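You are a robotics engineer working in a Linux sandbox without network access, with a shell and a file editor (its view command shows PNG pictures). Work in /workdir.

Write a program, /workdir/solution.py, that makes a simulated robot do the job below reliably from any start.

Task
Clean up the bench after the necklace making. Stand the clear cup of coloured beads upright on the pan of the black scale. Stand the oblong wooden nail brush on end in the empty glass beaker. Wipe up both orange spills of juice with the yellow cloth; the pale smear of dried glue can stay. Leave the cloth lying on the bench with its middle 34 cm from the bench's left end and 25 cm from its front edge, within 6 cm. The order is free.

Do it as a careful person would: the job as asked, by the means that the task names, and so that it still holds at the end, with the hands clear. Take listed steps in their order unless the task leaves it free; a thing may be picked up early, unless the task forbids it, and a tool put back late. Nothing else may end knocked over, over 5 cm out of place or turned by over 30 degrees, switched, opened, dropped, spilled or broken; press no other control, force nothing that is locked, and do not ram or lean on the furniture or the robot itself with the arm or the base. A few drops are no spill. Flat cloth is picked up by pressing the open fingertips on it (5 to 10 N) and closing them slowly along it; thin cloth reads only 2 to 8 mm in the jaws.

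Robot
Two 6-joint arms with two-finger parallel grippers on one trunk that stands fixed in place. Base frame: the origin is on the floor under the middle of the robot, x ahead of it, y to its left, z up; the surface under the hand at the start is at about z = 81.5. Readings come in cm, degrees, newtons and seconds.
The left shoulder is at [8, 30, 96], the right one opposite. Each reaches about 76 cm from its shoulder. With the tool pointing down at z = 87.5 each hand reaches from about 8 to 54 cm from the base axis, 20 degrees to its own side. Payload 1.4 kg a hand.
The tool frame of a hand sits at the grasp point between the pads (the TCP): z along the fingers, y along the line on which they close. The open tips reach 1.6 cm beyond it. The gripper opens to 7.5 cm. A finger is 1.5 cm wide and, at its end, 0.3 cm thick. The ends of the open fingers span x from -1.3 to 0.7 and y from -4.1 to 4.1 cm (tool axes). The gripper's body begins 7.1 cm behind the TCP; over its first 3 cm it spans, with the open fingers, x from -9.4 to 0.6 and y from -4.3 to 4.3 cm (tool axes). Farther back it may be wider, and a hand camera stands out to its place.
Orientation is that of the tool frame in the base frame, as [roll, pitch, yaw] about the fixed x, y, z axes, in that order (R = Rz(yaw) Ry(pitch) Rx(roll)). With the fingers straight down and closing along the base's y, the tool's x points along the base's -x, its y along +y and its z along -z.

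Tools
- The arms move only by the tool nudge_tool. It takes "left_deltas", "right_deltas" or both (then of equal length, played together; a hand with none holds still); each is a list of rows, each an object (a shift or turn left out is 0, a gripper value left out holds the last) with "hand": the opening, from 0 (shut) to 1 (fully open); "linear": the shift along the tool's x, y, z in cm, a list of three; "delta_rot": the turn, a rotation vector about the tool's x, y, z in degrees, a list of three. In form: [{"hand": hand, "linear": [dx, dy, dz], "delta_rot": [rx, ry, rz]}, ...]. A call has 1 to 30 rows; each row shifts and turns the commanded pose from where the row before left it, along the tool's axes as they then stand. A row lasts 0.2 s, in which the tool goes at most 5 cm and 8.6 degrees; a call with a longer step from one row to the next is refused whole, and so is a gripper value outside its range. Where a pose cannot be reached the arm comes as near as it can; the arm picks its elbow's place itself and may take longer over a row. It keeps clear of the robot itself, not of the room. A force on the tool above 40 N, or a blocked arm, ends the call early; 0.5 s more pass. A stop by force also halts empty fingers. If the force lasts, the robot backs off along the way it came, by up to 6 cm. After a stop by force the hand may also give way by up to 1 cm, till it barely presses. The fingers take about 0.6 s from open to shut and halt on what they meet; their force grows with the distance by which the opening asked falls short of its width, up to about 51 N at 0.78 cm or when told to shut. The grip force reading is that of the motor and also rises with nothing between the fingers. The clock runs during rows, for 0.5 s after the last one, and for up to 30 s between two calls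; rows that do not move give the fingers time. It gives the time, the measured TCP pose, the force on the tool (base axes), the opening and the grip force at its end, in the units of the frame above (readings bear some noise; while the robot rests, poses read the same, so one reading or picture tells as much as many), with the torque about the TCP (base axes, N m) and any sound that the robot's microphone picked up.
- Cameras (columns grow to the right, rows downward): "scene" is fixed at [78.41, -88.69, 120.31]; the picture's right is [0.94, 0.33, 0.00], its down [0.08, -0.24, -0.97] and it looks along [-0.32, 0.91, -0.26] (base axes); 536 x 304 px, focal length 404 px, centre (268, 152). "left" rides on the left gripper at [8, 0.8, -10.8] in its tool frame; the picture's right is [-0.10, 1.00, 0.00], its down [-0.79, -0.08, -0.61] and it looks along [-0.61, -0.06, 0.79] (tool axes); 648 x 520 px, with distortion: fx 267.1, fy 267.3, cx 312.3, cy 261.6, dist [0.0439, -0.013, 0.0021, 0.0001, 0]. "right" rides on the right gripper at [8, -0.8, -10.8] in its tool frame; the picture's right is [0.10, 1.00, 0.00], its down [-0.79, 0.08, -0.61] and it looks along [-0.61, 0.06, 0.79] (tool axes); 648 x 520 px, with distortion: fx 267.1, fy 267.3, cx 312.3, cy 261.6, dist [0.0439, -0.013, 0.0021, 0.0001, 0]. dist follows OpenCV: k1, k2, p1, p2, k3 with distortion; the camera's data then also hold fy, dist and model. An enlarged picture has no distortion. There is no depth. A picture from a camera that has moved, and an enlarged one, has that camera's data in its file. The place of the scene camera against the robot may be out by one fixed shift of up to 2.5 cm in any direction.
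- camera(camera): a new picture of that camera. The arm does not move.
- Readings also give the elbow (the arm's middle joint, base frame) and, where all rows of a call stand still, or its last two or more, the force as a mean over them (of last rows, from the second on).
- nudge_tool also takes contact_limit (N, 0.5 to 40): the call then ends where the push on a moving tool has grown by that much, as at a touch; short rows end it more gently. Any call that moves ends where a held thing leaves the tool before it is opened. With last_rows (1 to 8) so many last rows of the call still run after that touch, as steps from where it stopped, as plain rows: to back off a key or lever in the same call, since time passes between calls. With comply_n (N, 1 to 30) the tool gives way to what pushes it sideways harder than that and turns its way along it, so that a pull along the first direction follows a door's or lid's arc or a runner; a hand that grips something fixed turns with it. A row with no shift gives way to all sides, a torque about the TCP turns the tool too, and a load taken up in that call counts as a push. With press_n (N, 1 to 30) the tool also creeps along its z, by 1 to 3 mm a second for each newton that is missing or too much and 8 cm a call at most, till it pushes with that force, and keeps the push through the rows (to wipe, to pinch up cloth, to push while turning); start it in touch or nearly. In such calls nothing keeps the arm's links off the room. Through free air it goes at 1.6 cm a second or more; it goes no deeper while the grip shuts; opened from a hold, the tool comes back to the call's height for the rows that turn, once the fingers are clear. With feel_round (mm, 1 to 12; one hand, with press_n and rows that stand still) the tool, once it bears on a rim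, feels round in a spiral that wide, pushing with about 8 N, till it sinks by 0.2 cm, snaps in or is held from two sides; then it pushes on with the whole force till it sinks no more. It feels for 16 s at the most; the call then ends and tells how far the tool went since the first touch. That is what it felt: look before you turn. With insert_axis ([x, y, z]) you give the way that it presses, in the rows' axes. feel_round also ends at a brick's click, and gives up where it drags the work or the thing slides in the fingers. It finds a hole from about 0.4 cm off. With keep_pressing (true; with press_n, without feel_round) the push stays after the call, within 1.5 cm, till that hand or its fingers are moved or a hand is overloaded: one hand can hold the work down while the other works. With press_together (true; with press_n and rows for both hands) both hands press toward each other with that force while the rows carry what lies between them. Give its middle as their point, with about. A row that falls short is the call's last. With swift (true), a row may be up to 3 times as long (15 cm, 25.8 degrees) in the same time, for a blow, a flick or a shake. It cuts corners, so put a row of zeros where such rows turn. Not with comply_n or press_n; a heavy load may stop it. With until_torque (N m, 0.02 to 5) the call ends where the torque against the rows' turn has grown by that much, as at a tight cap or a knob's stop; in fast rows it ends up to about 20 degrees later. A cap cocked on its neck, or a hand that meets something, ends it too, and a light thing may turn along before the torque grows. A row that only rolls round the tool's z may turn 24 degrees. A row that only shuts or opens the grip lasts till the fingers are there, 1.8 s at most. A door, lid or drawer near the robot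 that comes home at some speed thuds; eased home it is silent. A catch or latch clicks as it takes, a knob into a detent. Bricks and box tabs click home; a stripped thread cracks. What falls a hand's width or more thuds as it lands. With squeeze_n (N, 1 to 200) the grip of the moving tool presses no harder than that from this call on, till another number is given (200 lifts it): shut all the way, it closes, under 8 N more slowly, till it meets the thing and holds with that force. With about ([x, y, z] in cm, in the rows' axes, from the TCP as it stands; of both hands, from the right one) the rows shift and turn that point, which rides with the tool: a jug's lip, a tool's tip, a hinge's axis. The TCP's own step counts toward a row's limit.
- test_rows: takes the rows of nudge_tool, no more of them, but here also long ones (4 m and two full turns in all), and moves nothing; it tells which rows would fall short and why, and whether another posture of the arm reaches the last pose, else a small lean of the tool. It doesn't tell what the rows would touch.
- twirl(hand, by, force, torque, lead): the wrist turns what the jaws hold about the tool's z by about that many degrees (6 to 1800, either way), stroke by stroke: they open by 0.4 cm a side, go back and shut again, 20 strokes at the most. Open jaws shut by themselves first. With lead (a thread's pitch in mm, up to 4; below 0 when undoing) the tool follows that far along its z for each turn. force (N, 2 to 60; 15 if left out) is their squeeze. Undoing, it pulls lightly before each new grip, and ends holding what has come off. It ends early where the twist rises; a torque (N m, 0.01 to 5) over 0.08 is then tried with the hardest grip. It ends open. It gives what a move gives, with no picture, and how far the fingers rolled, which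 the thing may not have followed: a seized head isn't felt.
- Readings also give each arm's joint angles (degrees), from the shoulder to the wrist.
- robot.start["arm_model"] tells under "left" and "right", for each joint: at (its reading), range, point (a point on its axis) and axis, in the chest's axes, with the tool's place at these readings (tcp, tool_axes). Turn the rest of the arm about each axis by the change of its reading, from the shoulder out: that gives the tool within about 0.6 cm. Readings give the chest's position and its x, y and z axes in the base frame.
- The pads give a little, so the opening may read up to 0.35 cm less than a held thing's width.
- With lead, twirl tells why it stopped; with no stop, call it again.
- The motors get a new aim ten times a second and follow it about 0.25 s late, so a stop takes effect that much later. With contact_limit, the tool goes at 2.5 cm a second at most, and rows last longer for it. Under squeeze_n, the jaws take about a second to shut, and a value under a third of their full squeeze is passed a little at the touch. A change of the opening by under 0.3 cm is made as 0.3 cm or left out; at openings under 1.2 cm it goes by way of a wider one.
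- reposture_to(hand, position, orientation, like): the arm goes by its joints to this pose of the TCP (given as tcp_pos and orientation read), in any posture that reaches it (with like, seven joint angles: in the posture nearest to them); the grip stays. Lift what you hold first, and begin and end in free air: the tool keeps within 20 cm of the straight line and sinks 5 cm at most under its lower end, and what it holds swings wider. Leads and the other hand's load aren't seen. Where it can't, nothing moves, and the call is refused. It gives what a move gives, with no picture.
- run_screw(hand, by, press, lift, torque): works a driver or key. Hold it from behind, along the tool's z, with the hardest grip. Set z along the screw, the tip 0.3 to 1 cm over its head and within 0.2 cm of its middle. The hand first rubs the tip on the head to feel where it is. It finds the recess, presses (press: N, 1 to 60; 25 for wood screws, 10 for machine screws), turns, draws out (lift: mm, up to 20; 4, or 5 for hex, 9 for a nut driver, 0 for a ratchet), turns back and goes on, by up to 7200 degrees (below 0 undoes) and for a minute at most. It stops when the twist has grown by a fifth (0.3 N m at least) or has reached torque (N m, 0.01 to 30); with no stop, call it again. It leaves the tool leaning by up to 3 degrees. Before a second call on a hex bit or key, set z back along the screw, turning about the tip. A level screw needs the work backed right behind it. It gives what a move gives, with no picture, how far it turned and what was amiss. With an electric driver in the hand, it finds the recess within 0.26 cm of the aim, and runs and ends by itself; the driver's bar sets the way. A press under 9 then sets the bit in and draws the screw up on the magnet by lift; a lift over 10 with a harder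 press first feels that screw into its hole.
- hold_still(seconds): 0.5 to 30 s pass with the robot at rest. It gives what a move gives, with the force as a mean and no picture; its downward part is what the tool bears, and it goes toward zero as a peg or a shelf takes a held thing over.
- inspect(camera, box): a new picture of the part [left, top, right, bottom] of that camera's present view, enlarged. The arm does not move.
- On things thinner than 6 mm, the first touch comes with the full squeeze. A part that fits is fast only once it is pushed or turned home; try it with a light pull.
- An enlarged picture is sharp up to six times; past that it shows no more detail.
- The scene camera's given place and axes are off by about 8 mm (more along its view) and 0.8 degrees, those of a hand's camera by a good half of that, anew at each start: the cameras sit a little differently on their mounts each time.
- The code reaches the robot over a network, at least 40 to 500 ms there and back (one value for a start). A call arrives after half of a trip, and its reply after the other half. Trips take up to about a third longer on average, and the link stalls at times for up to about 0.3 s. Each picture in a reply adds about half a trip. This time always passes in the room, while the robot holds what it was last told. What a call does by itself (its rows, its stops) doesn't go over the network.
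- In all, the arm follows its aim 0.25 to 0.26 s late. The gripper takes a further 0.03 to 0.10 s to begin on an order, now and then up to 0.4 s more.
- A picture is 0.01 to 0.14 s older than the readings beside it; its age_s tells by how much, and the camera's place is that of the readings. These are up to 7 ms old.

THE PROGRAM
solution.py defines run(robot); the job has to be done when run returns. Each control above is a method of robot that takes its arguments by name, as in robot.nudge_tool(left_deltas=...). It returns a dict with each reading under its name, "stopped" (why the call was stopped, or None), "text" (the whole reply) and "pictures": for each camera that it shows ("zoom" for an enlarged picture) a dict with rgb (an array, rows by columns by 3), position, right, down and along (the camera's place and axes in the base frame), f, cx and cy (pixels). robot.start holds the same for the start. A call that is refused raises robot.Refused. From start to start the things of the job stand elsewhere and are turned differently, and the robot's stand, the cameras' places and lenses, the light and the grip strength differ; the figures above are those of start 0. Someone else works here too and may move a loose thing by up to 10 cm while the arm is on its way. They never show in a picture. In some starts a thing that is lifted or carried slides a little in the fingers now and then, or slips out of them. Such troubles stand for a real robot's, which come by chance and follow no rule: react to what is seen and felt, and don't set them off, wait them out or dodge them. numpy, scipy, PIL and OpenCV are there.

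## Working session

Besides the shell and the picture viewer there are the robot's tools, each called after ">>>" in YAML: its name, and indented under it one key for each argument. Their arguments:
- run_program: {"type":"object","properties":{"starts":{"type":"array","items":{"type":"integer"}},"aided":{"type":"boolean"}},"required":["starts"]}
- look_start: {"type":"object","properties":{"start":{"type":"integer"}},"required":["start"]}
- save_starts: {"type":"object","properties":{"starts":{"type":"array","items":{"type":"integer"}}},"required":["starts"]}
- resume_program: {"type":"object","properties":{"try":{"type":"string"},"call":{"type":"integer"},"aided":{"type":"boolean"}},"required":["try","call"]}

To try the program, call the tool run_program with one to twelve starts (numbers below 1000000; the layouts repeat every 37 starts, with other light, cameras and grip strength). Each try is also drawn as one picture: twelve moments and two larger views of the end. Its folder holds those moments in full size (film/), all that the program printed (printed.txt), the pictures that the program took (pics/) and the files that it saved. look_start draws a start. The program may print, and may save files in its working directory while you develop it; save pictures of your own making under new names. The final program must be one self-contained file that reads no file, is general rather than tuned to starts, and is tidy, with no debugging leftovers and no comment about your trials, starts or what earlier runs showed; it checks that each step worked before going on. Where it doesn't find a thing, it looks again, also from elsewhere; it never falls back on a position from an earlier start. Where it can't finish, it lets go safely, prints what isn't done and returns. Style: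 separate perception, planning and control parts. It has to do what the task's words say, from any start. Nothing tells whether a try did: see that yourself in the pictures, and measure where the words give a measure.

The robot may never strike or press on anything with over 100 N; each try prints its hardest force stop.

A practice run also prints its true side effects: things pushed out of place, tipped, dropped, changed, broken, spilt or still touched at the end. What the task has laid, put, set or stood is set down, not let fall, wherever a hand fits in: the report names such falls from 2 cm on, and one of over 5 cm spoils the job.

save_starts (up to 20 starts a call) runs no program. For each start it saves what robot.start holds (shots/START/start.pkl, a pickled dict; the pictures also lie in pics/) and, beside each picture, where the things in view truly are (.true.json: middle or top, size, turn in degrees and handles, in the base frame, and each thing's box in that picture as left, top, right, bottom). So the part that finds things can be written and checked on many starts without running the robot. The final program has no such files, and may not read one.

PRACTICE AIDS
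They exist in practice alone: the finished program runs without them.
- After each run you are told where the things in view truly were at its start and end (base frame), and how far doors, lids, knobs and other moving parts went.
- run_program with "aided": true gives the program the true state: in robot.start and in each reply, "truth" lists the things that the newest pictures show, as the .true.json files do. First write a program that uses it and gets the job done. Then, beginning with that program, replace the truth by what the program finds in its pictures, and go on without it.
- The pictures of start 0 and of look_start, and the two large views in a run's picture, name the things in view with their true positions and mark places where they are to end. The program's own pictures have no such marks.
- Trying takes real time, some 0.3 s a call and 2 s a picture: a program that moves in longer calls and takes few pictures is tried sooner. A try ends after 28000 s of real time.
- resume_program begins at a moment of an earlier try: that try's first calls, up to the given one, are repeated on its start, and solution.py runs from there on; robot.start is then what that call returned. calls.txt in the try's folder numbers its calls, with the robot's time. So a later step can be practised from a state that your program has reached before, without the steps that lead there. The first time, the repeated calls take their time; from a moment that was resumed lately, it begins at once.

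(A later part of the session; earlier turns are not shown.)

```bash
cd /workdir && cat src/p4_control.py src/p5_job.py; cat dev/plantest.py dev/rec.py dev/fake.py dev/build.sh dev/load.py
```

```text
# ======================================================================================
# Control: moving an arm and its hand
# ======================================================================================

FAST, CARRY, SLOW, CREEP = 3.6, 1.8, 1.0, 0.4   # cm in a row of 0.2 s
MOST_ROWS = 30


class Link:
    """The robot and its newest readings."""

    def __init__(self, robot):
        self.robot, self.state = robot, robot.start

    def call(self, name, **arguments):
        try:
            reply = getattr(self.robot, name)(**arguments)
        except self.robot.Refused as refusal:
            raise Trouble(f"the robot refused a move: {refusal}") from refusal
        if "time" in reply:
            self.state = reply
        return reply


def paced(model, path, speed):
    """Postures along a path, one for each row, starting and stopping softly."""
    poses = model.read_pose(path)
    turns = Rotation.from_matrix(poses.R)
    effort = np.maximum(np.linalg.norm(np.diff(poses.p, axis=0), axis=1) / speed,
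                        np.degrees((turns[:-1].inv() * turns[1:]).magnitude()) / min(4 * speed, 7.5))
    run = np.append(0, np.cumsum(effort + 1e-6))
    count = int(np.ceil(run[-1])) + 2
    shares = np.minimum(np.minimum(np.arange(count), np.arange(count)[::-1]) / 3 + 1 / 3, 1)
    marks = np.append(0, np.cumsum(shares)) * run[-1] / shares.sum()
    return np.stack([np.interp(marks, run, joint) for joint in path.T], axis=1)


class Arm:
    """Moves one arm by true poses. Rows are relative, so each move starts from the readings."""

    def __init__(self, link, side):
        self.link, self.side = link, side
        self.model = ArmModel(side, link.state)
        self.load = None   # points of the held thing in the tool frame

    def reading(self, name):
        return self.link.state[f"{self.side}_{name}"]

    @property
    def joints(self):
        return np.delete(self.reading("joint angles"), 2)

    @property
    def tool(self):
        return self.model.true_pose(self.joints)

    @property
    def opening(self):
        return self.reading("gripper_width")

    def play(self, rows, **options):
        for first in range(0, len(rows), MOST_ROWS):
            reply = self.link.call("nudge_tool", **options,
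                                   **{f"{self.side}_deltas": rows[first:first + MOST_ROWS]})
            if reply["stopped"] or any("out of reach" in key for key in reply):
                raise Trouble(f"the {self.side} arm stopped: {reply['stopped'] or 'out of reach'}")

    def follow(self, legs, speed, **options):
        """Goes along legs of joint postures, the first of which begins where the arm is."""
        rows = []
        for leg in legs:
            if not np.isfinite(leg).all() or self.model.slack(leg[-1]) < -1:
                raise Trouble(f"the {self.side} arm cannot reach there")
            poses = self.model.read_pose(paced(self.model, leg, speed))
            rows += [{"linear": poses[i].local(poses.p[i + 1]).tolist(),
                      "delta_rot": poses[i].turn_to(poses[i + 1]).tolist()}
                     for i in range(len(poses.p) - 1)]
        self.play(rows, **options)

    def travel(self, goal, obstacles, speed=FAST):
        """Goes to a posture or pose by a route that keeps clear of the obstacles."""
        q = self.model.joints_for(goal) if isinstance(goal, Pose) else goal
        if self.model.slack(q) < 0:
            raise Trouble(f"the {self.side} arm cannot reach there")
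        if np.abs(q - self.joints).max() > 1.5:
            self.follow(plan_route(self.model, self.joints, q, self.opening, obstacles, self.load), speed)

    def glide(self, *poses, speed=SLOW, **options):
        stops = [self.tool, *poses]
        self.follow([straight_line(self.model, a, b) for a, b in zip(stops, poses)], speed, **options)

    def settle(self, pose, speed=SLOW, within=0.2):
        """Goes straight to a pose and takes out what the soft joints leave of the way."""
        for _ in range(4):
            tool = self.tool
            miss = np.linalg.norm(pose.p - tool.p)
            if miss < within and np.linalg.norm(tool.turn_to(pose)) < 1.2:
                return
            self.glide(pose, speed=speed)
        if np.linalg.norm(pose.p - self.tool.p) > 1.0:
            raise Trouble(f"something holds the {self.side} hand back")

    def rise(self, height, speed=CARRY):
        """Lifts the hand, leaning it outward or drawing it in where its reach asks for that."""
        tool = self.tool
        inward = unit((self.model.base - tool.p) * [1, 1, 0])
        for share, lean, back in [(share, lean, back) for share in (1, 0.7, 0.4)
                                  for lean in (0, 8, 16, 24) for back in (0, 3)]:
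            pose = Pose(tool.p + share * height * Z + back * inward,
                        rot(np.cross(Z, inward), lean) @ tool.R)
            if self.model.slack(self.model.joints_for(pose)) > 2:
                return self.glide(pose, speed=speed)
        raise Trouble(f"the {self.side} hand cannot rise")

    def open(self, width, steps=1):
        widths = np.linspace(self.opening, width, steps + 1)[1:]
        self.play([{"hand": float(np.clip(w / FULL_OPENING, 0, 1))} for w in widths] + [{}])
        self.load = None

    def grip(self, force):
        self.play([{"hand": 0.0}, {}, {}], squeeze_n=force)

    def look(self):
        picture = self.link.call("camera", camera=self.side)["pictures"][self.side]
        return View(picture, self.model, self.joints, self.opening)


# ======================================================================================
# The job
# ======================================================================================

PARKED = np.array([-50, 5, 89, 84, 90, -30.0])
SURVEY = np.array([PARKED, [-15, 0, 94, 84, 90, 0], [20, 0, 94, 84, 90, 0], [50, 5, 89, 84, 90, 20],
                   [32, 22, 58, 75, 90, 0], [-5, 22, 58, 75, 90, 0]])
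ATTEMPTS = 5
SEARCH_REACH = 16.0


class Moved(Trouble):
    """A thing is no longer where the plan has it."""


class Job:
    def __init__(self, robot):
        link = Link(robot)
        self.arms = {side: Arm(link, side) for side in SIDES}
        self.models = [arm.model for arm in self.arms.values()]
        self.mounts = {}
        self.scene = Scene()

    # ---- moving about

    def park(self, arm):
        arm.travel(PARKED, self.scene.obstacles())

    def use(self, side):
        """The arm of this side, with the other one out of its way."""
        self.park(self.arms[SIDES[side == SIDES[0]]])
        return self.arms[side]

    def clear_the_bench(self):
        """Lifts both hands out from among the things and swings them aside."""
        for arm in self.arms.values():
            arm.rise(9)
            arm.travel(PARKED, [ANYTHING_ON_BENCH])

    # ---- looking

    def tour(self, arm):
        """Pictures of the bench from high above, ending where they began."""
        views = []
        for posture in SURVEY:
            arm.travel(posture, [ANYTHING_ON_BENCH])
            views.append(arm.look())
        arm.travel(PARKED, [ANYTHING_ON_BENCH])
        return views

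    def survey(self):
        """Calibrates the arms the first time, and finds everything on the bench."""
        views = []
        for arm in self.arms.values():
            self.park(arm)
        for side, arm in self.arms.items():
            own = self.tour(arm)
            if side not in self.mounts:
                for calibrate in (calibrate_joints, calibrate_mount, calibrate_colour):
                    calibrate(arm.model, own)
                self.mounts[side] = own[0].tool.inverse().times(own[0].camera)
                print(side, arm.model.offset, arm.model.camera_shift, arm.model.grey)
            views += own
        scene = self.scene
        if scene.corner is None:
            scene.corner = find_bench(views, Grid((8, -70), (85, 85), 0.4))
        if scene.corner is None:
            raise Trouble("the bench's edges were not seen")
        grid = Grid(scene.corner[:2] * [1, 0] - [1, 62], (82, scene.corner[1] + 1), 0.3)
        scene.scale = find_scale(views, grid)
        scene.cup = self.cup_in(views, grid)
        scene.beaker = find_beaker(views, grid, scene.cup)
        scene.brush = find_brush(views, grid)
        scene.stamp = find_stamp(views, Grid(grid.low + [0, 30], (70, scene.corner[1]), 0.3), scene.brush_parts())
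        scene.cloth = find_cloth(views, grid)
        scene.spills = [spill for spill in find_spills(views, grid, scene.brush_parts() + scene.stamp_parts())
                        if any(level_distance(spill[0], model.base) < 50 for model in self.models)]
        scene.bare = cKDTree(grid.points(0)[top_view(views, is_bench, grid, BENCH_Z)[0] > 0.6][:, :2])
        print("survey corner", scene.corner, "scale", scene.scale and scene.scale.p, "cup", scene.cup, "beaker", scene.beaker,
              "brush", scene.brush and (scene.brush.p, bearing(scene.brush.R[:, 0])), "stamp", scene.stamp and (scene.stamp.p, bearing(scene.stamp.R[:, 0])),
              "cloth", None if scene.cloth is None else scene.cloth.mean(0), "spills", [s.mean(0) for s in scene.spills])

    def cup_in(self, views, grid):
        """The cup's foot, on the bench or on the scale."""
        if self.scene.scale is not None:
            cup = find_cup(views, grid, BENCH_Z + SCALE_HEIGHT)
            if cup is not None and (np.abs(self.scene.scale.local(cup)[:2])
                                    < [SCALE_LENGTH / 2, SCALE_WIDTH / 2]).all():
                return cup
        return find_cup(views, grid)

    def place_of(self, name):
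        thing = getattr(self.scene, name)
        return thing.p if isinstance(thing, Pose) else np.reshape(thing, (-1, 3)).mean(axis=0)

    def spot(self, name, view):
        """Seeks a thing round its last known place in one picture. Returns how far it has moved."""
        before = self.place_of(name)
        large = name in ("scale", "cloth")
        grid = Grid.around(before, SEARCH_REACH + 12 * large, 0.3 if large else 0.2)
        finder = {"scale": find_scale, "cup": self.cup_in, "brush": find_brush, "cloth": find_cloth,
                  "beaker": lambda views, grid: find_beaker(views, grid, self.scene.cup)}[name]
        found = finder([view], grid)
        if found is None:
            print(name, "not seen")
            return None
        setattr(self.scene, name, found)
        print(name, "at", self.place_of(name), "moved", self.place_of(name) - before)
        return level_distance(self.place_of(name), before)

    def look_down_on(self, target, sides=SIDES):
        side, pose = plan_look([self.arms[side].model for side in sides], self.mounts, target,
                               self.scene.obstacles())
        arm = self.use(side)
        arm.travel(pose, self.scene.obstacles())
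        return arm.look()

    def locate(self, name):
        """Finds a thing anew: from above its last place, from beside that, then all over the bench."""
        if getattr(self.scene, name) is not None:
            for aside in (0, 8, -8):
                if self.spot(name, self.look_down_on(self.place_of(name) + aside * Y)) is not None:
                    return
        self.survey()
        if getattr(self.scene, name) is None:
            raise Trouble(f"the {name} was not found")

    def close_in(self, arm, name, grasp, opening):
        """Brings the open hand to a grasp, looking at the thing on the way and following it."""
        def frame():
            thing = getattr(self.scene, name)
            if not isinstance(thing, Pose):
                return upright(thing)
            ends = level_brush(thing, [0, 1])
            return ends[np.argmax(ends.R[:, :, 0] @ along)]

        along = X if name == "cup" else self.scene.brush.R[:, 0]
        relative = frame().inverse().times(grasp)
        arm.open(opening)
        arm.travel(grasp.backed(APPROACH), self.scene.obstacles())
        for back in (APPROACH, 4.5):
            arm.settle(grasp.backed(back), within=0.4)
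            moved = self.spot(name, arm.look())
            seen = frame().times(relative)
            if moved is None or moved > 2.0 or np.linalg.norm(grasp.turn_to(seen)) > 12:
                arm.glide(grasp.backed(APPROACH))
                raise Trouble(f"the {name} is out of sight") if moved is None else Moved(f"the {name} has moved")
            grasp = seen
        arm.settle(grasp)
        print("at grasp", grasp.p, arm.tool.p - grasp.p)

    # ---- the cup

    def cup_to_scale(self):
        scene = self.scene
        if scene.cup_is_on_pan():
            return
        plan = plan_cup(self.models, scene)
        arm = self.use(plan.side)
        self.close_in(arm, "cup", plan.pick, plan.opening)
        arm.grip(15)
        print("cup grip", arm.opening, arm.reading("grasp_force"))
        if arm.opening > 1.2:
            raise Trouble("the fingers did not shut on the cup's wall")
        arm.load = plan.held.apply(CUP_POINTS)
        hover = plan.place.shifted(1.5 * Z)
        self.carry_level(arm, hover)
        view = arm.look()
        foot = view.tool.times(plan.held).p
        seen = find_cup([view], Grid.around(foot, 8, 0.2), foot[2])
        print("held cup", foot, seen, arm.opening)
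        if seen is None or level_distance(seen, foot) > 2.5:
            raise Trouble("the cup is not in the hand")
        view.hide(view.tool.apply(arm.load))
        on_scale = scene.scale.local(plan.place.times(plan.held).p)
        if (self.spot("scale", view) or 0) > 2.0:
            hover = hover.shifted(scene.scale.apply(on_scale) - plan.place.times(plan.held).p)
            self.carry_level(arm, hover)
        arm.settle(hover, within=0.3)
        arm.glide(hover.shifted(-2.0 * Z), speed=CREEP)
        scene.cup = at_height(arm.tool.times(plan.held).p, BENCH_Z + SCALE_HEIGHT)
        print("cup down", arm.tool.times(plan.held).p, arm.reading("wrist_force"))
        arm.open(plan.opening, steps=4)
        arm.glide(arm.tool.backed(APPROACH + 2))
        if self.spot("cup", arm.look()) is None or not scene.cup_is_on_pan():
            raise Trouble("the cup is not on the pan")

    def carry_level(self, arm, goal):
        legs = plan_level_route(arm.model, arm.tool, goal, arm.opening,
                                self.scene.obstacles(["cup"]), arm.load)
        if legs is None:
            raise Trouble("no free way for the cup")
        arm.follow(legs, SLOW)

    # ---- the brush

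    def take_brush(self, plan):
        arm = self.use(plan.side)
        self.close_in(arm, "brush", plan.pick, plan.opening)
        arm.grip(30)
        print("brush grip", arm.opening, arm.reading("grasp_force"))
        if not BRUSH_WIDTH - 0.9 < arm.opening < BRUSH_WIDTH + 0.6:
            raise Trouble("the fingers did not shut on the brush")
        arm.load = plan.held.apply(BRUSH_POINTS)
        return arm

    def turn_brush(self):
        """Lays the brush down anew, so that it can be taken by one end."""
        plan = plan_brush_turn(self.models, self.scene)
        arm = self.take_brush(plan)
        hover = plan.place.shifted(1.5 * Z)
        legs = plan_level_route(arm.model, arm.tool, hover, arm.opening,
                                self.scene.obstacles(["brush"]), arm.load)
        if legs is None:
            raise Trouble("no free way for the brush")
        arm.follow(legs, CARRY)
        arm.settle(hover, within=0.3)
        arm.glide(hover.shifted(-1.8 * Z), speed=CREEP)
        self.scene.brush = plan.place.times(plan.held)
        arm.open(5.2, steps=2)
        arm.glide(arm.tool.backed(APPROACH))
        if self.spot("brush", arm.look()) is None:
            raise Trouble("the brush is out of sight")

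    def brush_to_beaker(self):
        scene = self.scene
        plan = plan_brush(self.models, scene)
        if plan is None:
            self.turn_brush()
            plan = plan_brush(self.models, scene)
        if plan is None:
            raise Moved("the brush still lies awkwardly")
        upside = scene.brush.R
        arm = self.take_brush(plan)
        held = plan.held
        roll = level_brush(scene.brush, 0).inverse().times(scene.brush)
        arm.glide(arm.tool.shifted(4 * Z))
        for _ in range(ATTEMPTS):
            held = self.check_brush(arm, held)
            yaw, lean, score = plan_insertion(arm.model, scene, held)
            if score < -0.5:
                raise Trouble("the beaker is out of reach")
            hover = hover_over_beaker(brush_in_beaker(scene.beaker, yaw, lean, held), held)
            arm.travel(hover, scene.obstacles(["brush"]), CARRY)
            arm.settle(hover, within=0.4)
            view = arm.look()
            held = self.check_brush(arm, held, view)
            view.hide(view.tool.apply(held.apply(BRUSH_BODY)))
            moved = self.spot("beaker", view)
            if moved is not None and moved < 1.5:
                break
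        else:
            raise Trouble("the beaker was not found under the brush")
        place = brush_in_beaker(scene.beaker, yaw, lean, held)
        print("place", place.p, yaw, lean)
        arm.settle(hover_over_beaker(place, held), within=0.2)
        arm.settle(hover_over_beaker(place, held, 6.0), within=0.25)
        view = arm.look()
        self.check_brush(arm, held, view)
        view.hide(view.tool.apply(held.apply(BRUSH_BODY)))
        self.spot("beaker", view)
        arm.settle(hover_over_beaker(place, held, 1.5), within=0.25)
        arm.glide(place, speed=CREEP)
        print("brush down", arm.tool.p - place.p, arm.tool.times(held).p)
        arm.look()
        arm.open(BRUSH_RELEASE)
        scene.brush = None
        arm.glide(arm.tool.backed(3).shifted(Z), arm.tool.backed(8).shifted(5 * Z))
        arm.look()

    def check_brush(self, arm, held, view=None):
        """Where the brush is in the hand now."""
        seen = find_held_brush(view or arm.look(), held)
        print("held brush", arm.opening, held.p, seen and (seen.p, held.turn_to(seen)))
        if seen is None:
            raise Trouble("the brush is not in the hand")
        arm.load = seen.apply(BRUSH_POINTS)
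        return seen


def run(robot):
    job = Job(robot)
    job.clear_the_bench()
    job.survey()
    job.cup_to_scale()
    job.brush_to_beaker()
import sys,time,warnings; sys.path.insert(0,'/workdir/dev'); warnings.simplefilter('ignore')
from load import *
S=parts()
def scene_of(n):
    T=truth(n); sh=shift(n); sc=S.Scene()
    sc.corner=np.array([20,40,81.5])+sh; sc.scale=S.on_bench([60+sh[0],-23+sh[1],0]); sc.cup=S.at_height(T['bead cup']['centre'],81.5); sc.beaker=S.at_height(T['lab beaker']['centre'],91)
    b=T['nail brush']; sc.brush=S.Pose(np.array(b['centre']),S.rot(S.Z,b['yaw'])); sc.stamp=S.on_bench([53+sh[0],30+sh[1],90])
    P=S.Grid((20,-100),(92,40),.5).points(81.5).reshape(-1,3); k=np.ones(len(P),bool)
    for x0,x1,y0,y1 in((43.5,68,-6,18),(28,36,20.5,33.5),(31,37.5,-1,18),(48,71,-38,-14),(51,55,26,34)): k&=~((P[:,0]>x0)&(P[:,0]<x1)&(P[:,1]>y0)&(P[:,1]<y1))
    P=P[k]+sh; P=P[(S.level_distance(P,sc.beaker)>5)&(S.level_distance(P,sc.cup)>5)]; sc.bare=S.cKDTree(P[:,:2]); return sc
def tl(p): return '(%.0f,%.0f y%.0f t%.0f)'%(p.p[0],p.p[1],S.bearing(p.R[:,1])-90,np.degrees(np.arccos(-p.R[2,2]))*np.sign(-p.R[2,0]))
if __name__=='__main__':
  for n in map(int,sys.argv[1:]) if sys.argv[1:] else range(37):
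    st=pickle.load(open(f'/workdir/shots/{n}/start.pkl','rb')); M=[S.ArmModel(s,st) for s in S.SIDES]; sc=scene_of(n); t=time.time(); o=f'{n} '
    try:
        p=S.plan_cup(M,sc); sc.cup=p.place.times(p.held).p; o+=f'cup {p.side[0]} {tl(p.pick)}{tl(p.place)} {p.score:.1f} off{(sc.scale.local(sc.cup)[:2]-[1.8,0]).round(1)}'
    except S.Trouble as e: o+=str(e)
    try:
        p=S.plan_brush(M,sc)
        if p is None:
            p=S.plan_brush_turn(M,sc); o+=f' TURN {p.side[0]} {tl(p.pick)}{tl(p.place)} {p.score:.1f}'; sc.brush=p.place.times(p.held); p=S.plan_brush(M,sc)
        o+=f' brush {p.side[0]} {p.opening} {tl(p.pick)}{tl(p.place)} {p.score:.1f}'
        m=M[S.SIDES.index(p.side)]; legs=S.plan_route(m,m.joints_for(p.pick.shifted(5*S.Z)),m.joints_for(S.hover_over_beaker(p.place,p.held)),3.6,sc.obstacles(['brush']),p.held.apply(S.BRUSH_POINTS)); o+=f' legs {len(legs)}'
    except S.Trouble as e: o+=' '+str(e)
    print(o,'%.1fs'%(time.time()-t))


# ---- development recorder
import pickle as _pk, sys as _sys, time as _tm, traceback as _tb
_run = run
class _Rec:
    def __init__(s, robot):
        s._r = robot; s.start = robot.start; s.Refused = robot.Refused; s._f = open('rec.pkl', 'wb'); s._n = 0; s._put('start', {}, robot.start)
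    def _put(s, name, kw, r):
        r = dict(r)
        r['pictures'] = {c: {**p, 'rgb': cv2.imencode('.png', p['rgb'])[1]} for c, p in r.get('pictures', {}).items()}
        _pk.dump((name, kw, r), s._f); s._f.flush()
        if 'time' in r: _Out.t = r['time']
        _Out.n = s._n; s._n += 1
    def __getattr__(s, name):
        def f(**kw):
            r = getattr(s._r, name)(**kw); s._put(name, kw, r); return r
        return f
class _Out:
    t = 0; n = 0
    def __init__(s): s.f = open('out.txt', 'w', buffering=1); s.new = True
    def write(s, x):
        if s.new: s.f.write(f'[{_Out.n} {_Out.t:.0f}s] ')
        s.f.write(x); s.new = x.endswith('\n')
    def flush(s): pass
def run(robot):
    old = _sys.stdout; _sys.stdout = _Out(); t0 = _tm.time()
    np.set_printoptions(suppress=True, precision=2, linewidth=200)
    try: _run(_Rec(robot))
    except Exception: print(_tb.format_exc()); raise
    finally:
        print('real', round(_tm.time() - t0), 'cpu', round(_tm.process_time())); _sys.stdout = old
"""kinematic fake robot that replays the survey pictures of an earlier run (checks code paths only)"""
import sys,warnings; sys.path.insert(0,'/workdir/dev'); warnings.simplefilter('ignore')
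from load import *
class Replay:
    class Refused(Exception): pass
    def __init__(s,run): s.L=load(run); s.start=s.L[0][2]; s.i=0
    def __getattr__(s,name):
        def f(**kw):
            s.i+=1
            if s.i>=len(s.L): raise SystemExit(f'end of record at {s.i}')
            n,k,r=s.L[s.i]
            if n!=name or set(k)!=set(kw): raise SystemExit(f'diverged at call {s.i}: {name} {list(kw)} vs {n} {list(k)}')
            return r
        return f
if __name__=='__main__':
    S=parts(); S.run(Replay(sys.argv[1]))
#!/bin/bash
cd /workdir; cat src/p*.py > solution.py
for f in "$@"; do [ "$f" = dev ] && cat dev/rec.py >> solution.py || cat "$f" >> solution.py; done
python -m py_compile solution.py && wc -l solution.py
import pickle, cv2, numpy as np, sys, os, glob
sys.path.insert(0,'/workdir/dev')
def load(run):
    out=[]
    with open(f'/workdir/runs/{run}/rec.pkl','rb') as f:
        while True:
            try: name,kw,r=pickle.load(f)
            except EOFError: break
            for p in r.get('pictures',{}).values(): p['rgb']=cv2.imdecode(p['rgb'],1)
            out.append((name,kw,r))
    return out
def parts(*names):
    g={'__name__':'sol'}
    import types
    m=types.ModuleType('sol'); sys.modules['sol']=m
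    for f in sorted(glob.glob('/workdir/src/p*.py')):
        if not names or any(n in f for n in names): exec(compile(open(f).read(),f,'exec'),m.__dict__)
    return m
import json
np.set_printoptions(suppress=True,precision=2,linewidth=200)
STARTS=[0,1,2,3,5,10,11,12,16,17,23,32]
def truth(n):
    d={}
    for f in glob.glob(f'/workdir/shots/{n%37}/pics/*.true.json'):
        d.update({t['name']:t for t in json.load(open(f))['things']})
    return d
def shift(n):
    c=truth(n)['cleaning cloth']['centre']; return np.array([c[0]-56.2,c[1]-5.8,0])
def views_of(S,run,start_pics=True):
    L=load(run); st=L[0][2]; M={s:S.ArmModel(s,st) for s in S.SIDES}; V={s:[] for s in S.SIDES}; last=st
    for i,(n,k,r) in enumerate(L):
        if 'time' in r: last=r
        for c,p in r.get('pictures',{}).items():
            if c in M and (i or start_pics):
                v=S.View(p,M[c],np.delete(last[c+'_joint angles'],2),last[c+'_gripper_width']); v.call=i; v.side=c; v.state=last; V[c].append(v)
    return M,V
def calibrated(S,run,**k):
    M,V=views_of(S,run,**k)
    for s in S.SIDES:
        sv=V[s][:6]
        S.calibrate_joints(M[s],sv); S.calibrate_mount(M[s],sv); S.calibrate_colour(M[s],sv)
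        for v in V[s]: v.relocate()
    return M,V
```

```bash
cd /workdir; ls runs runs/010_start0 runs/010_start0/pics | head -80; nproc
```

```text
runs:
003_start1
004_start0
005_start3
005_start4
006_start0
007_start0
008_start0
009_start0
009_start1
009_start10
009_start11
009_start12
009_start16
009_start17
009_start2
009_start23
009_start3
009_start32
009_start5
010_start0

runs/010_start0:
calls.txt
film
film.png
out.txt
pics
printed.txt
rec.pkl
solution.py

runs/010_start0/pics:
000_left.json
000_left.png
000_right.json
000_right.png
000_scene.json
000_scene.png
006_left.json
006_left.png
009_left.json
009_left.png
011_left.json
011_left.png
013_left.json
013_left.png
016_left.json
016_left.png
018_left.json
018_left.png
021_right.json
021_right.png
023_right.json
023_right.png
025_right.json
025_right.png
028_right.json
028_right.png
030_right.json
030_right.png
033_right.json
033_right.png
038_right.json
038_right.png
042_right.json
042_right.png
049_right.json
049_right.png
057_right.json
057_right.png
2
```

View /workdir/start0/pics/000_scene.png

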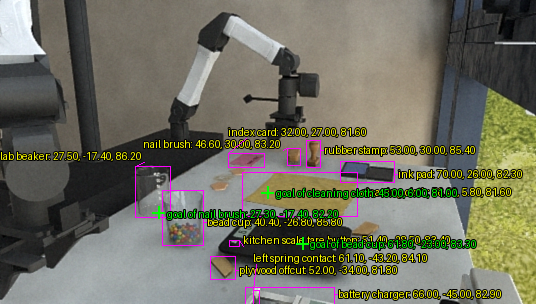

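View /workdir/runs/010_start0/film.png

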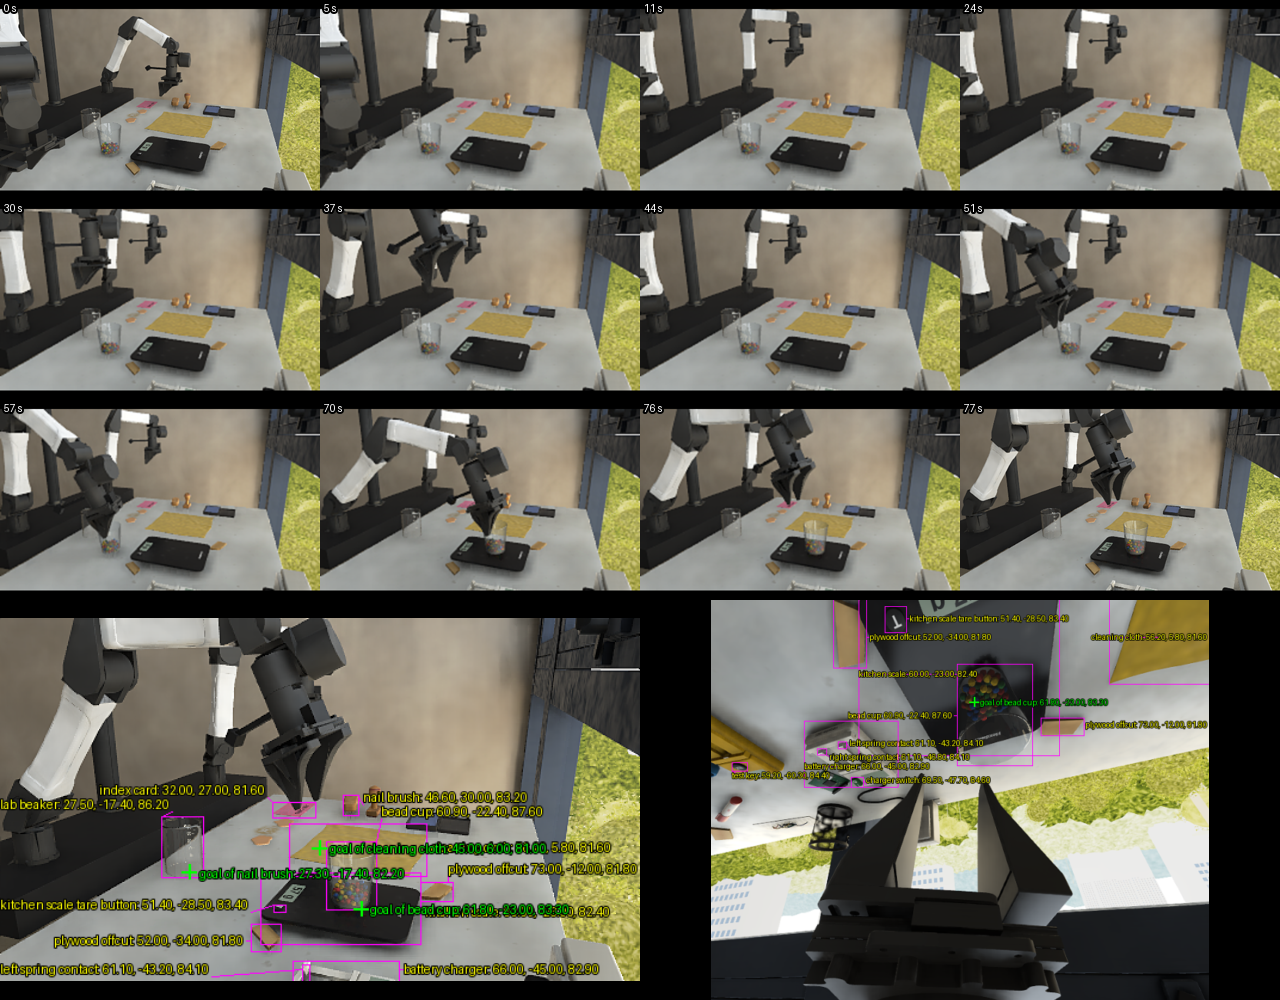

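```bash
cd /workdir && cat dev/tab.py | head -20; python dev/tab.py 2>/dev/null | head -45
```

```text
import json,pickle,numpy as np
np.set_printoptions(linewidth=250,suppress=True,precision=1)
for i in range(37):
    s=pickle.load(open(f'shots/{i}/start.pkl','rb'))
    T={t['name']:t for t in json.load(open(f'shots/{i}/pics/000_scene.true.json'))['things']}
    def g(n):
        if n not in T: return f'{n}:--'
        t=T[n]; c=t.get('centre',t.get('top'))
        return f"{n.split()[-1]} {c} {t.get('size','')} {t.get('yaw','')}"
    print(i,' | '.join(g(n) for n in ['bead cup','kitchen scale pan','nail brush','lab beaker','cleaning cloth','long workbench']))
print()
for i in range(37):
    s=pickle.load(open(f'shots/{i}/start.pkl','rb'))
    T={t['name']:t for t in json.load(open(f'shots/{i}/pics/000_scene.true.json'))['things']}
    print(i,s['left_tcp_pos'],s['right_tcp_pos'],s['left_orientation'],s['chest position'],s['pictures']['scene']['position'],s['pictures']['scene']['f'],s['pictures']['left']['f'], [ (n.split()[-1],T[n]['centre'][:2]) for n in ['rubber stamp','index card','ink pad','plywood offcut'] if n in T])
names=set()
for i in range(37):
    for t in json.load(open(f'shots/{i}/pics/000_scene.true.json'))['things']: names.add(t['name'])
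print(names)
0 cup [40.4, -26.8, 85.8] [7.6, 7.4, 8.5] -80.0 | pan [61.8, -23.0, 83.3] [14.6, 14.0] -90.0 | brush [46.6, 30.0, 83.2] [9.5, 3.6, 3.4] -78.0 | beaker [27.5, -17.4, 86.2] [7.5, 7.1, 9.5] -173.0 | cloth [56.2, 5.8, 81.6]   | workbench [56.0, -45.0, 81.5] [164.0, 68.0] -90.0
1 cup [40.9, 15.2, 85.8] [7.6, 7.4, 8.5] -125.0 | pan [61.8, 7.0, 83.3] [14.6, 14.0] -90.0 | brush [45.9, 55.5, 83.2] [9.5, 3.6, 3.4] 55.0 | beaker [24.6, 16.5, 86.2] [7.5, 7.1, 9.5] -31.0 | cloth [56.2, 35.8, 81.6]   | workbench [56.0, -15.0, 81.5] [164.0, 68.0] -90.0
2 cup [42.8, -24.5, 85.8] [7.6, 7.4, 8.5] 74.0 | pan [61.8, -33.0, 83.3] [14.6, 14.0] -90.0 | brush [42.1, 18.2, 83.2] [9.5, 3.6, 3.4] 96.0 | beaker [24.5, -21.0, 86.2] [7.5, 7.1, 9.5] -92.0 | cloth [56.2, -4.2, 81.6]   | long workbench:--
3 cup [42.7, -33.3, 85.8] [7.6, 7.4, 8.5] 67.0 | pan [61.8, -33.0, 83.3] [14.6, 14.0] -90.0 | brush [42.8, 16.0, 83.2] [9.5, 3.6, 3.4] -56.0 | beaker [28.6, -25.8, 86.2] [7.5, 7.1, 9.5] 59.0 | cloth [56.2, -4.2, 81.6]   | workbench [56.0, -55.0, 81.5] [164.0, 68.0] -90.0
4 cup [40.3, -17.8, 85.8] [7.6, 7.4, 8.5] 155.0 | pan [61.8, -23.0, 83.3] [14.6, 14.0] -90.0 | brush [47.2, 31.1, 83.2] [9.5, 3.6, 3.4] -90.0 | beaker [23.3, -12.3, 86.2] [7.5, 7.1, 9.5] 15.0 | cloth [56.2, 5.8, 81.6]   | workbench [56.0, -45.0, 81.5] [164.0, 68.0] -90.0
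5 cup [42.9, -19.4, 85.8] [7.6, 7.4, 8.5] -107.0 | pan [61.8, -23.0, 83.3] [14.6, 14.0] -90.0 | brush [42.0, 33.5, 83.2] [9.5, 3.6, 3.4] 98.0 | beaker [32.7, -14.8, 86.2] [7.5, 7.1, 9.5] 4.0 | cloth [56.2, 5.8, 81.6]   | workbench [56.0, -45.0, 81.5] [164.0, 68.0] -90.0
6 cup [42.4, -25.8, 85.8] [7.6, 7.4, 8.5] -94.0 | pan [61.8, -23.0, 83.3] [14.6, 14.0] -90.0 | brush [45.4, 30.4, 83.2] [9.5, 3.6, 3.4] 86.0 | beaker [28.8, -19.7, 86.2] [7.5, 7.1, 9.5] 88.0 | cloth [56.2, 5.8, 81.6]   | workbench [56.0, -45.0, 81.5] [164.0, 68.0] -90.0
7 cup [39.7, -18.0, 85.8] [7.6, 7.4, 8.5] 95.0 | pan [61.8, -23.0, 83.3] [14.6, 14.0] -90.0 | brush [42.3, 32.7, 83.2] [9.5, 3.6, 3.4] -151.0 | beaker [27.6, -19.2, 86.2] [7.5, 7.1, 9.5] -173.0 | cloth [56.2, 5.8, 81.6]   | workbench [56.0, -45.0, 81.5] [164.0, 68.0] -90.0
8 cup [42.2, -24.5, 85.8] [7.6, 7.4, 8.5] -161.0 | pan [61.8, -23.0, 83.3] [14.6, 14.0] -90.0 | brush [42.4, 31.2, 83.2] [9.5, 3.6, 3.4] -160.0 | beaker [30.8, -19.7, 86.2] [7.5, 7.1, 9.5] -118.0 | cloth [56.2, 5.8, 81.6]   | long workbench:--
9 cup [38.3, -22.8, 85.8] [7.6, 7.4, 8.5] -93.0 | pan [61.8, -23.0, 83.3] [14.6, 14.0] -90.0 | brush [45.3, 24.7, 83.2] [9.5, 3.6, 3.4] 58.0 | beaker [24.7, -17.8, 86.2] [7.5, 7.1, 9.5] -19.0 | cloth [56.2, 5.8, 81.6]   | long workbench:--
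10 cup [36.0, -39.2, 85.8] [7.6, 7.4, 8.5] -159.0 | pan [61.8, -38.0, 83.3] [14.6, 14.0] -90.0 | brush [43.7, 8.1, 83.2] [9.5, 3.6, 3.4] -40.0 | beaker [23.6, -21.3, 86.2] [7.5, 7.1, 9.5] -75.0 | cloth [56.2, -9.2, 81.6]   | workbench [56.0, -60.0, 81.5] [164.0, 68.0] -90.0
11 cup [30.4, -12.2, 85.8] [7.6, 7.4, 8.5] -99.0 | pan [61.8, -23.0, 83.3] [14.6, 14.0] -90.0 | brush [43.3, 23.8, 83.2] [9.5, 3.6, 3.4] 5.0 | beaker [32.5, -21.4, 86.2] [7.5, 7.1, 9.5] 0.0 | cloth [56.2, 5.8, 81.6]   | workbench [56.0, -45.0, 81.5] [164.0, 68.0] -90.0
12 cup [38.0, -26.0, 85.8] [7.6, 7.4, 8.5] -148.0 | pan [61.8, -23.0, 83.3] [14.6, 14.0] -90.0 | brush [42.6, 31.5, 83.2] [9.5, 3.6, 3.4] 96.0 | beaker [27.3, -16.8, 86.2] [7.5, 7.1, 9.5] -170.0 | cloth [56.2, 5.8, 81.6]   | workbench [56.0, -45.0, 81.5] [164.0, 68.0] -90.0
13 cup [36.8, -11.2, 85.8] [7.6, 7.4, 8.5] 47.0 | pan [61.8, -23.0, 83.3] [14.6, 14.0] -90.0 | brush [43.9, 27.2, 83.2] [9.5, 3.6, 3.4] 94.0 | beaker [29.8, -23.4, 86.2] [7.5, 7.1, 9.5] 63.0 | cloth [56.2, 5.8, 81.6]   | workbench [56.0, -45.0, 81.5] [164.0, 68.0] -90.0
14 cup [42.8, -34.0, 85.8] [7.6, 7.4, 8.5] 88.0 | pan [61.8, -33.0, 83.3] [14.6, 14.0] -90.0 | brush [41.7, 22.1, 83.2] [9.5, 3.6, 3.4] 10.0 | beaker [31.6, -20.5, 86.2] [7.5, 7.1, 9.5] 88.0 | cloth [56.2, -4.2, 81.6]   | workbench [56.0, -55.0, 81.5] [164.0, 68.0] -90.0
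15 cup [42.8, -35.1, 85.8] [7.6, 7.4, 8.5] -179.0 | pan [61.8, -33.0, 83.3] [14.6, 14.0] -90.0 | brush [43.1, 23.2, 83.2] [9.5, 3.6, 3.4] 144.0 | beaker [23.6, -18.3, 86.2] [7.5, 7.1, 9.5] 64.0 | cloth [56.2, -4.2, 81.6]   | workbench [56.0, -55.0, 81.5] [164.0, 68.0] -90.0
16 cup [36.9, -25.5, 85.8] [7.6, 7.4, 8.5] 73.0 | pan [61.8, -23.0, 83.3] [14.6, 14.0] -90.0 | brush [44.9, 28.1, 83.2] [9.5, 3.6, 3.4] 68.0 | beaker [39.5, -13.7, 86.2] [7.5, 7.1, 9.5] 72.0 | cloth [56.2, 5.8, 81.6]   | workbench [56.0, -45.0, 81.5] [164.0, 68.0] -90.0
17 cup [42.6, -11.6, 85.8] [7.6, 7.4, 8.5] 111.0 | pan [61.8, -23.0, 83.3] [14.6, 14.0] -90.0 | brush [45.6, 22.1, 83.2] [9.5, 3.6, 3.4] 23.0 | beaker [30.8, -19.3, 86.2] [7.5, 7.1, 9.5] -108.0 | cloth [56.2, 5.8, 81.6]   | long workbench:--
18 cup [42.5, -35.2, 85.8] [7.6, 7.4, 8.5] -109.0 | pan [61.8, -33.0, 83.3] [14.6, 14.0] -90.0 | brush [48.2, 14.9, 83.2] [9.5, 3.6, 3.4] 88.0 | beaker [38.9, -22.0, 86.2] [7.5, 7.1, 9.5] 29.0 | cloth [56.2, -4.2, 81.6]   | workbench [56.0, -55.0, 81.5] [164.0, 68.0] -90.0
19 cup [39.6, -24.5, 85.8] [7.6, 7.4, 8.5] 173.0 | pan [61.8, -33.0, 83.3] [14.6, 14.0] -90.0 | brush [45.9, 25.4, 83.2] [9.5, 3.6, 3.4] -62.0 | beaker [24.2, -19.8, 86.2] [7.5, 7.1, 9.5] -147.0 | cloth [56.2, -4.2, 81.6]   | workbench [56.0, -55.0, 81.5] [164.0, 68.0] -90.0
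20 cup [41.1, -28.8, 85.8] [7.6, 7.4, 8.5] 163.0 | pan [61.8, -33.0, 83.3] [14.6, 14.0] -90.0 | brush [44.8, 17.8, 83.2] [9.5, 3.6, 3.4] -78.0 | beaker [27.9, -21.5, 86.2] [7.5, 7.1, 9.5] -25.0 | cloth [56.2, -4.2, 81.6]   | long workbench:--
21 cup [38.5, -34.9, 85.8] [7.6, 7.4, 8.5] -24.0 | pan [61.8, -33.0, 83.3] [14.6, 14.0] -90.0 | brush [43.9, 19.1, 83.2] [9.5, 3.6, 3.4] -47.0 | beaker [26.3, -21.8, 86.2] [7.5, 7.1, 9.5] -139.0 | cloth [56.2, -4.2, 81.6]   | long workbench:--
22 cup [42.6, -17.6, 85.8] [7.6, 7.4, 8.5] -96.0 | pan [61.8, -23.0, 83.3] [14.6, 14.0] -90.0 | brush [46.1, 27.5, 83.2] [9.5, 3.6, 3.4] 107.0 | beaker [23.9, -17.1, 86.2] [7.5, 7.1, 9.5] -133.0 | cloth [56.2, 5.8, 81.6]   | workbench [56.0, -45.0, 81.5] [164.0, 68.0] -90.0
23 cup [41.1, 1.8, 85.8] [7.6, 7.4, 8.5] -106.0 | pan [66.8, 2.0, 83.3] [14.6, 14.0] -90.0 | brush [45.2, 51.7, 83.2] [9.5, 3.6, 3.4] 53.0 | beaker [30.7, 15.0, 86.2] [7.5, 7.1, 9.5] 98.0 | cloth [61.2, 30.8, 81.6]   | long workbench:--
24 cup [42.0, -23.0, 85.8] [7.6, 7.4, 8.5] -90.0 | pan [61.8, -33.0, 83.3] [14.6, 14.0] -90.0 | brush [40.9, 23.1, 83.2] [9.5, 3.6, 3.4] -168.0 | beaker [31.9, -23.4, 86.2] [7.5, 7.1, 9.5] 146.0 | cloth [56.2, -4.2, 81.6]   | long workbench:--
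25 cup [37.0, -9.5, 85.8] [7.6, 7.4, 8.5] 144.0 | pan [61.8, -23.0, 83.3] [14.6, 14.0] -90.0 | brush [46.0, 25.8, 83.2] [9.5, 3.6, 3.4] -125.0 | beaker [26.1, -13.2, 86.2] [7.5, 7.1, 9.5] -99.0 | cloth [56.2, 5.8, 81.6]   | long workbench:--
26 cup [39.6, -20.1, 85.8] [7.6, 7.4, 8.5] -83.0 | pan [61.8, -23.0, 83.3] [14.6, 14.0] -90.0 | brush [45.6, 29.9, 83.2] [9.5, 3.6, 3.4] 96.0 | beaker [29.6, -21.8, 86.2] [7.5, 7.1, 9.5] 164.0 | cloth [56.2, 5.8, 81.6]   | workbench [56.0, -45.0, 81.5] [164.0, 68.0] -90.0
27 cup [36.2, -23.3, 85.8] [7.6, 7.4, 8.5] 164.0 | pan [61.8, -23.0, 83.3] [14.6, 14.0] -90.0 | brush [45.9, 26.6, 83.2] [9.5, 3.6, 3.4] -54.0 | beaker [27.4, -12.0, 86.2] [7.5, 7.1, 9.5] 129.0 | cloth [56.2, 5.8, 81.6]   | workbench [56.0, -45.0, 81.5] [164.0, 68.0] -90.0
28 cup [32.0, -10.7, 85.8] [7.6, 7.4, 8.5] -6.0 | pan [61.8, -23.0, 83.3] [14.6, 14.0] -90.0 | brush [44.2, 26.3, 83.2] [9.5, 3.6, 3.4] -92.0 | beaker [33.7, -22.8, 86.2] [7.5, 7.1, 9.5] 21.0 | cloth [56.2, 5.8, 81.6]   | workbench [56.0, -45.0, 81.5] [164.0, 68.0] -90.0
29 cup [35.8, -9.7, 85.8] [7.6, 7.4, 8.5] -85.0 | pan [61.8, -23.0, 83.3] [14.6, 14.0] -90.0 | brush [43.5, 26.9, 83.2] [9.5, 3.6, 3.4] 149.0 | beaker [33.4, -22.9, 86.2] [7.5, 7.1, 9.5] 20.0 | cloth [56.2, 5.8, 81.6]   | workbench [56.0, -45.0, 81.5] [164.0, 68.0] -90.0
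30 cup [42.7, -19.1, 85.8] [7.6, 7.4, 8.5] -8.0 | pan [61.8, -23.0, 83.3] [14.6, 14.0] -90.0 | brush [43.6, 28.9, 83.2] [9.5, 3.6, 3.4] -16.0 | beaker [24.4, -17.2, 86.2] [7.5, 7.1, 9.5] 62.0 | cloth [56.2, 5.8, 81.6]   | workbench [56.0, -45.0, 81.5] [164.0, 68.0] -90.0
31 cup [41.5, -23.0, 85.8] [7.6, 7.4, 8.5] 53.0 | pan [61.8, -23.0, 83.3] [14.6, 14.0] -90.0 | brush [42.7, 26.7, 83.2] [9.5, 3.6, 3.4] 68.0 | beaker [27.2, -16.8, 86.2] [7.5, 7.1, 9.5] -85.0 | cloth [56.2, 5.8, 81.6]   | long workbench:--
32 cup [39.1, -23.3, 85.8] [7.6, 7.4, 8.5] 86.0 | pan [61.8, -38.0, 83.3] [14.6, 14.0] -90.0 | brush [42.4, 11.8, 83.2] [9.5, 3.6, 3.4] -37.0 | beaker [31.6, -21.2, 86.2] [7.5, 7.1, 9.5] -48.0 | cloth [56.2, -9.2, 81.6]   | workbench [56.0, -60.0, 81.5] [164.0, 68.0] -90.0
33 cup [41.4, -17.1, 85.8] [7.6, 7.4, 8.5] 20.0 | pan [61.8, -23.0, 83.3] [14.6, 14.0] -90.0 | brush [46.8, 30.0, 83.2] [9.5, 3.6, 3.4] -70.0 | beaker [24.0, -19.4, 86.2] [7.5, 7.1, 9.5] -82.0 | cloth [56.2, 5.8, 81.6]   | workbench [56.0, -45.0, 81.5] [164.0, 68.0] -90.0
34 cup [40.0, -12.8, 85.8] [7.6, 7.4, 8.5] 85.0 | pan [61.8, -23.0, 83.3] [14.6, 14.0] -90.0 | brush [44.2, 24.4, 83.2] [9.5, 3.6, 3.4] 91.0 | beaker [31.4, -23.6, 86.2] [7.5, 7.1, 9.5] -119.0 | cloth [56.2, 5.8, 81.6]   | workbench [56.0, -45.0, 81.5] [164.0, 68.0] -90.0
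35 cup [40.6, -32.6, 85.8] [7.6, 7.4, 8.5] -73.0 | pan [61.8, -33.0, 83.3] [14.6, 14.0] -90.0 | brush [42.9, 20.8, 83.2] [9.5, 3.6, 3.4] -16.0 | beaker [35.7, -18.9, 86.2] [7.5, 7.1, 9.5] -15.0 | cloth [56.2, -4.2, 81.6]   | workbench [56.0, -55.0, 81.5] [164.0, 68.0] -90.0
36 cup [40.5, -41.3, 85.8] [7.6, 7.4, 8.5] -88.0 | pan [61.8, -38.0, 83.3] [14.6, 14.0] -90.0 | brush [44.6, 19.9, 83.2] [9.5, 3.6, 3.4] 94.0 | beaker [33.0, -24.6, 86.2] [7.5, 7.1, 9.5] 29.0 | cloth [56.2, -9.2, 81.6]   | workbench [56.0, -60.0, 81.5] [164.0, 68.0] -90.0

0 [39.74, 29.77, 88.55] [32.27, -54.1, 88.63] [-179.6, 0.2, 179.5] [-0.0, -0.01, 95.99] [ 78.4 -88.7 120.3] 404.5 267.1 [('stamp', [53.0, 30.0]), ('card', [32.0, 27.0]), ('pad', [70.0, 26.0]), ('offcut', [52.0, -34.0])]
1 [39.4, 30.33, 89.02] [39.66, -30.26, 88.41] [179.6, -0.7, -179.9] [0.02, 0.01, 95.98] [  7.7  94.1 131.1] 367.9 267.1 [('card', [32.0, 57.0]), ('offcut', [52.0, -4.0])]
2 [39.68, 30.0, 88.49] [30.58, -29.99, 88.39] [179.6, 0.1, 179.5] [-0.01, -0.01, 96.01] [ 70.5 -89.1 121.2] 344.0 267.1 [('stamp', [53.0, 20.0]), ('card', [32.0, 17.0]), ('pad', [70.0, 16.0]), ('offcut', [73.0, -22.0])]
3 [39.3, 29.94, 89.17] [49.78, -30.27, 87.62] [179.7, -1.0, 179.5] [-0.01, 0.01, 96.03] [ 28.7 -92.5 121.2] 393.5 267.1 [('stamp', [53.0, 20.0]), ('card', [32.0, 17.0]), ('pad', [70.0, 16.0]), ('offcut', [73.0, -22.0])]
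4 [39.75, 29.96, 88.47] [39.81, -30.0, 88.44] [179.6, 0.1, 179.4] [-0.0, -0.01, 96.02] [  21.8 -119.9  123.7] 417.6 267.1 [('stamp', [53.0, 30.0]), ('card', [32.0, 27.0]), ('pad', [70.0, 26.0]), ('offcut', [52.0, -34.0])]
5 [39.8, 29.95, 88.48] [39.38, -29.97, 88.42] [179.6, 0.2, 179.5] [0.0, 0.0, 96.0] [ 16.7  85.8 125. ] 413.4 267.1 [('stamp', [53.0, 30.0]), ('card', [32.0, 27.0]), ('pad', [70.0, 26.0]), ('offcut', [73.0, -12.0])]
6 [39.77, 29.76, 88.5] [30.64, -30.17, 88.44] [-179.7, 0.3, 179.6] [0.0, -0.02, 96.0] [  48.4 -117.2  133.2] 417.6 267.1 [('stamp', [53.0, 30.0]), ('card', [32.0, 27.0]), ('pad', [70.0, 26.0]), ('offcut', [52.0, -34.0])]
```

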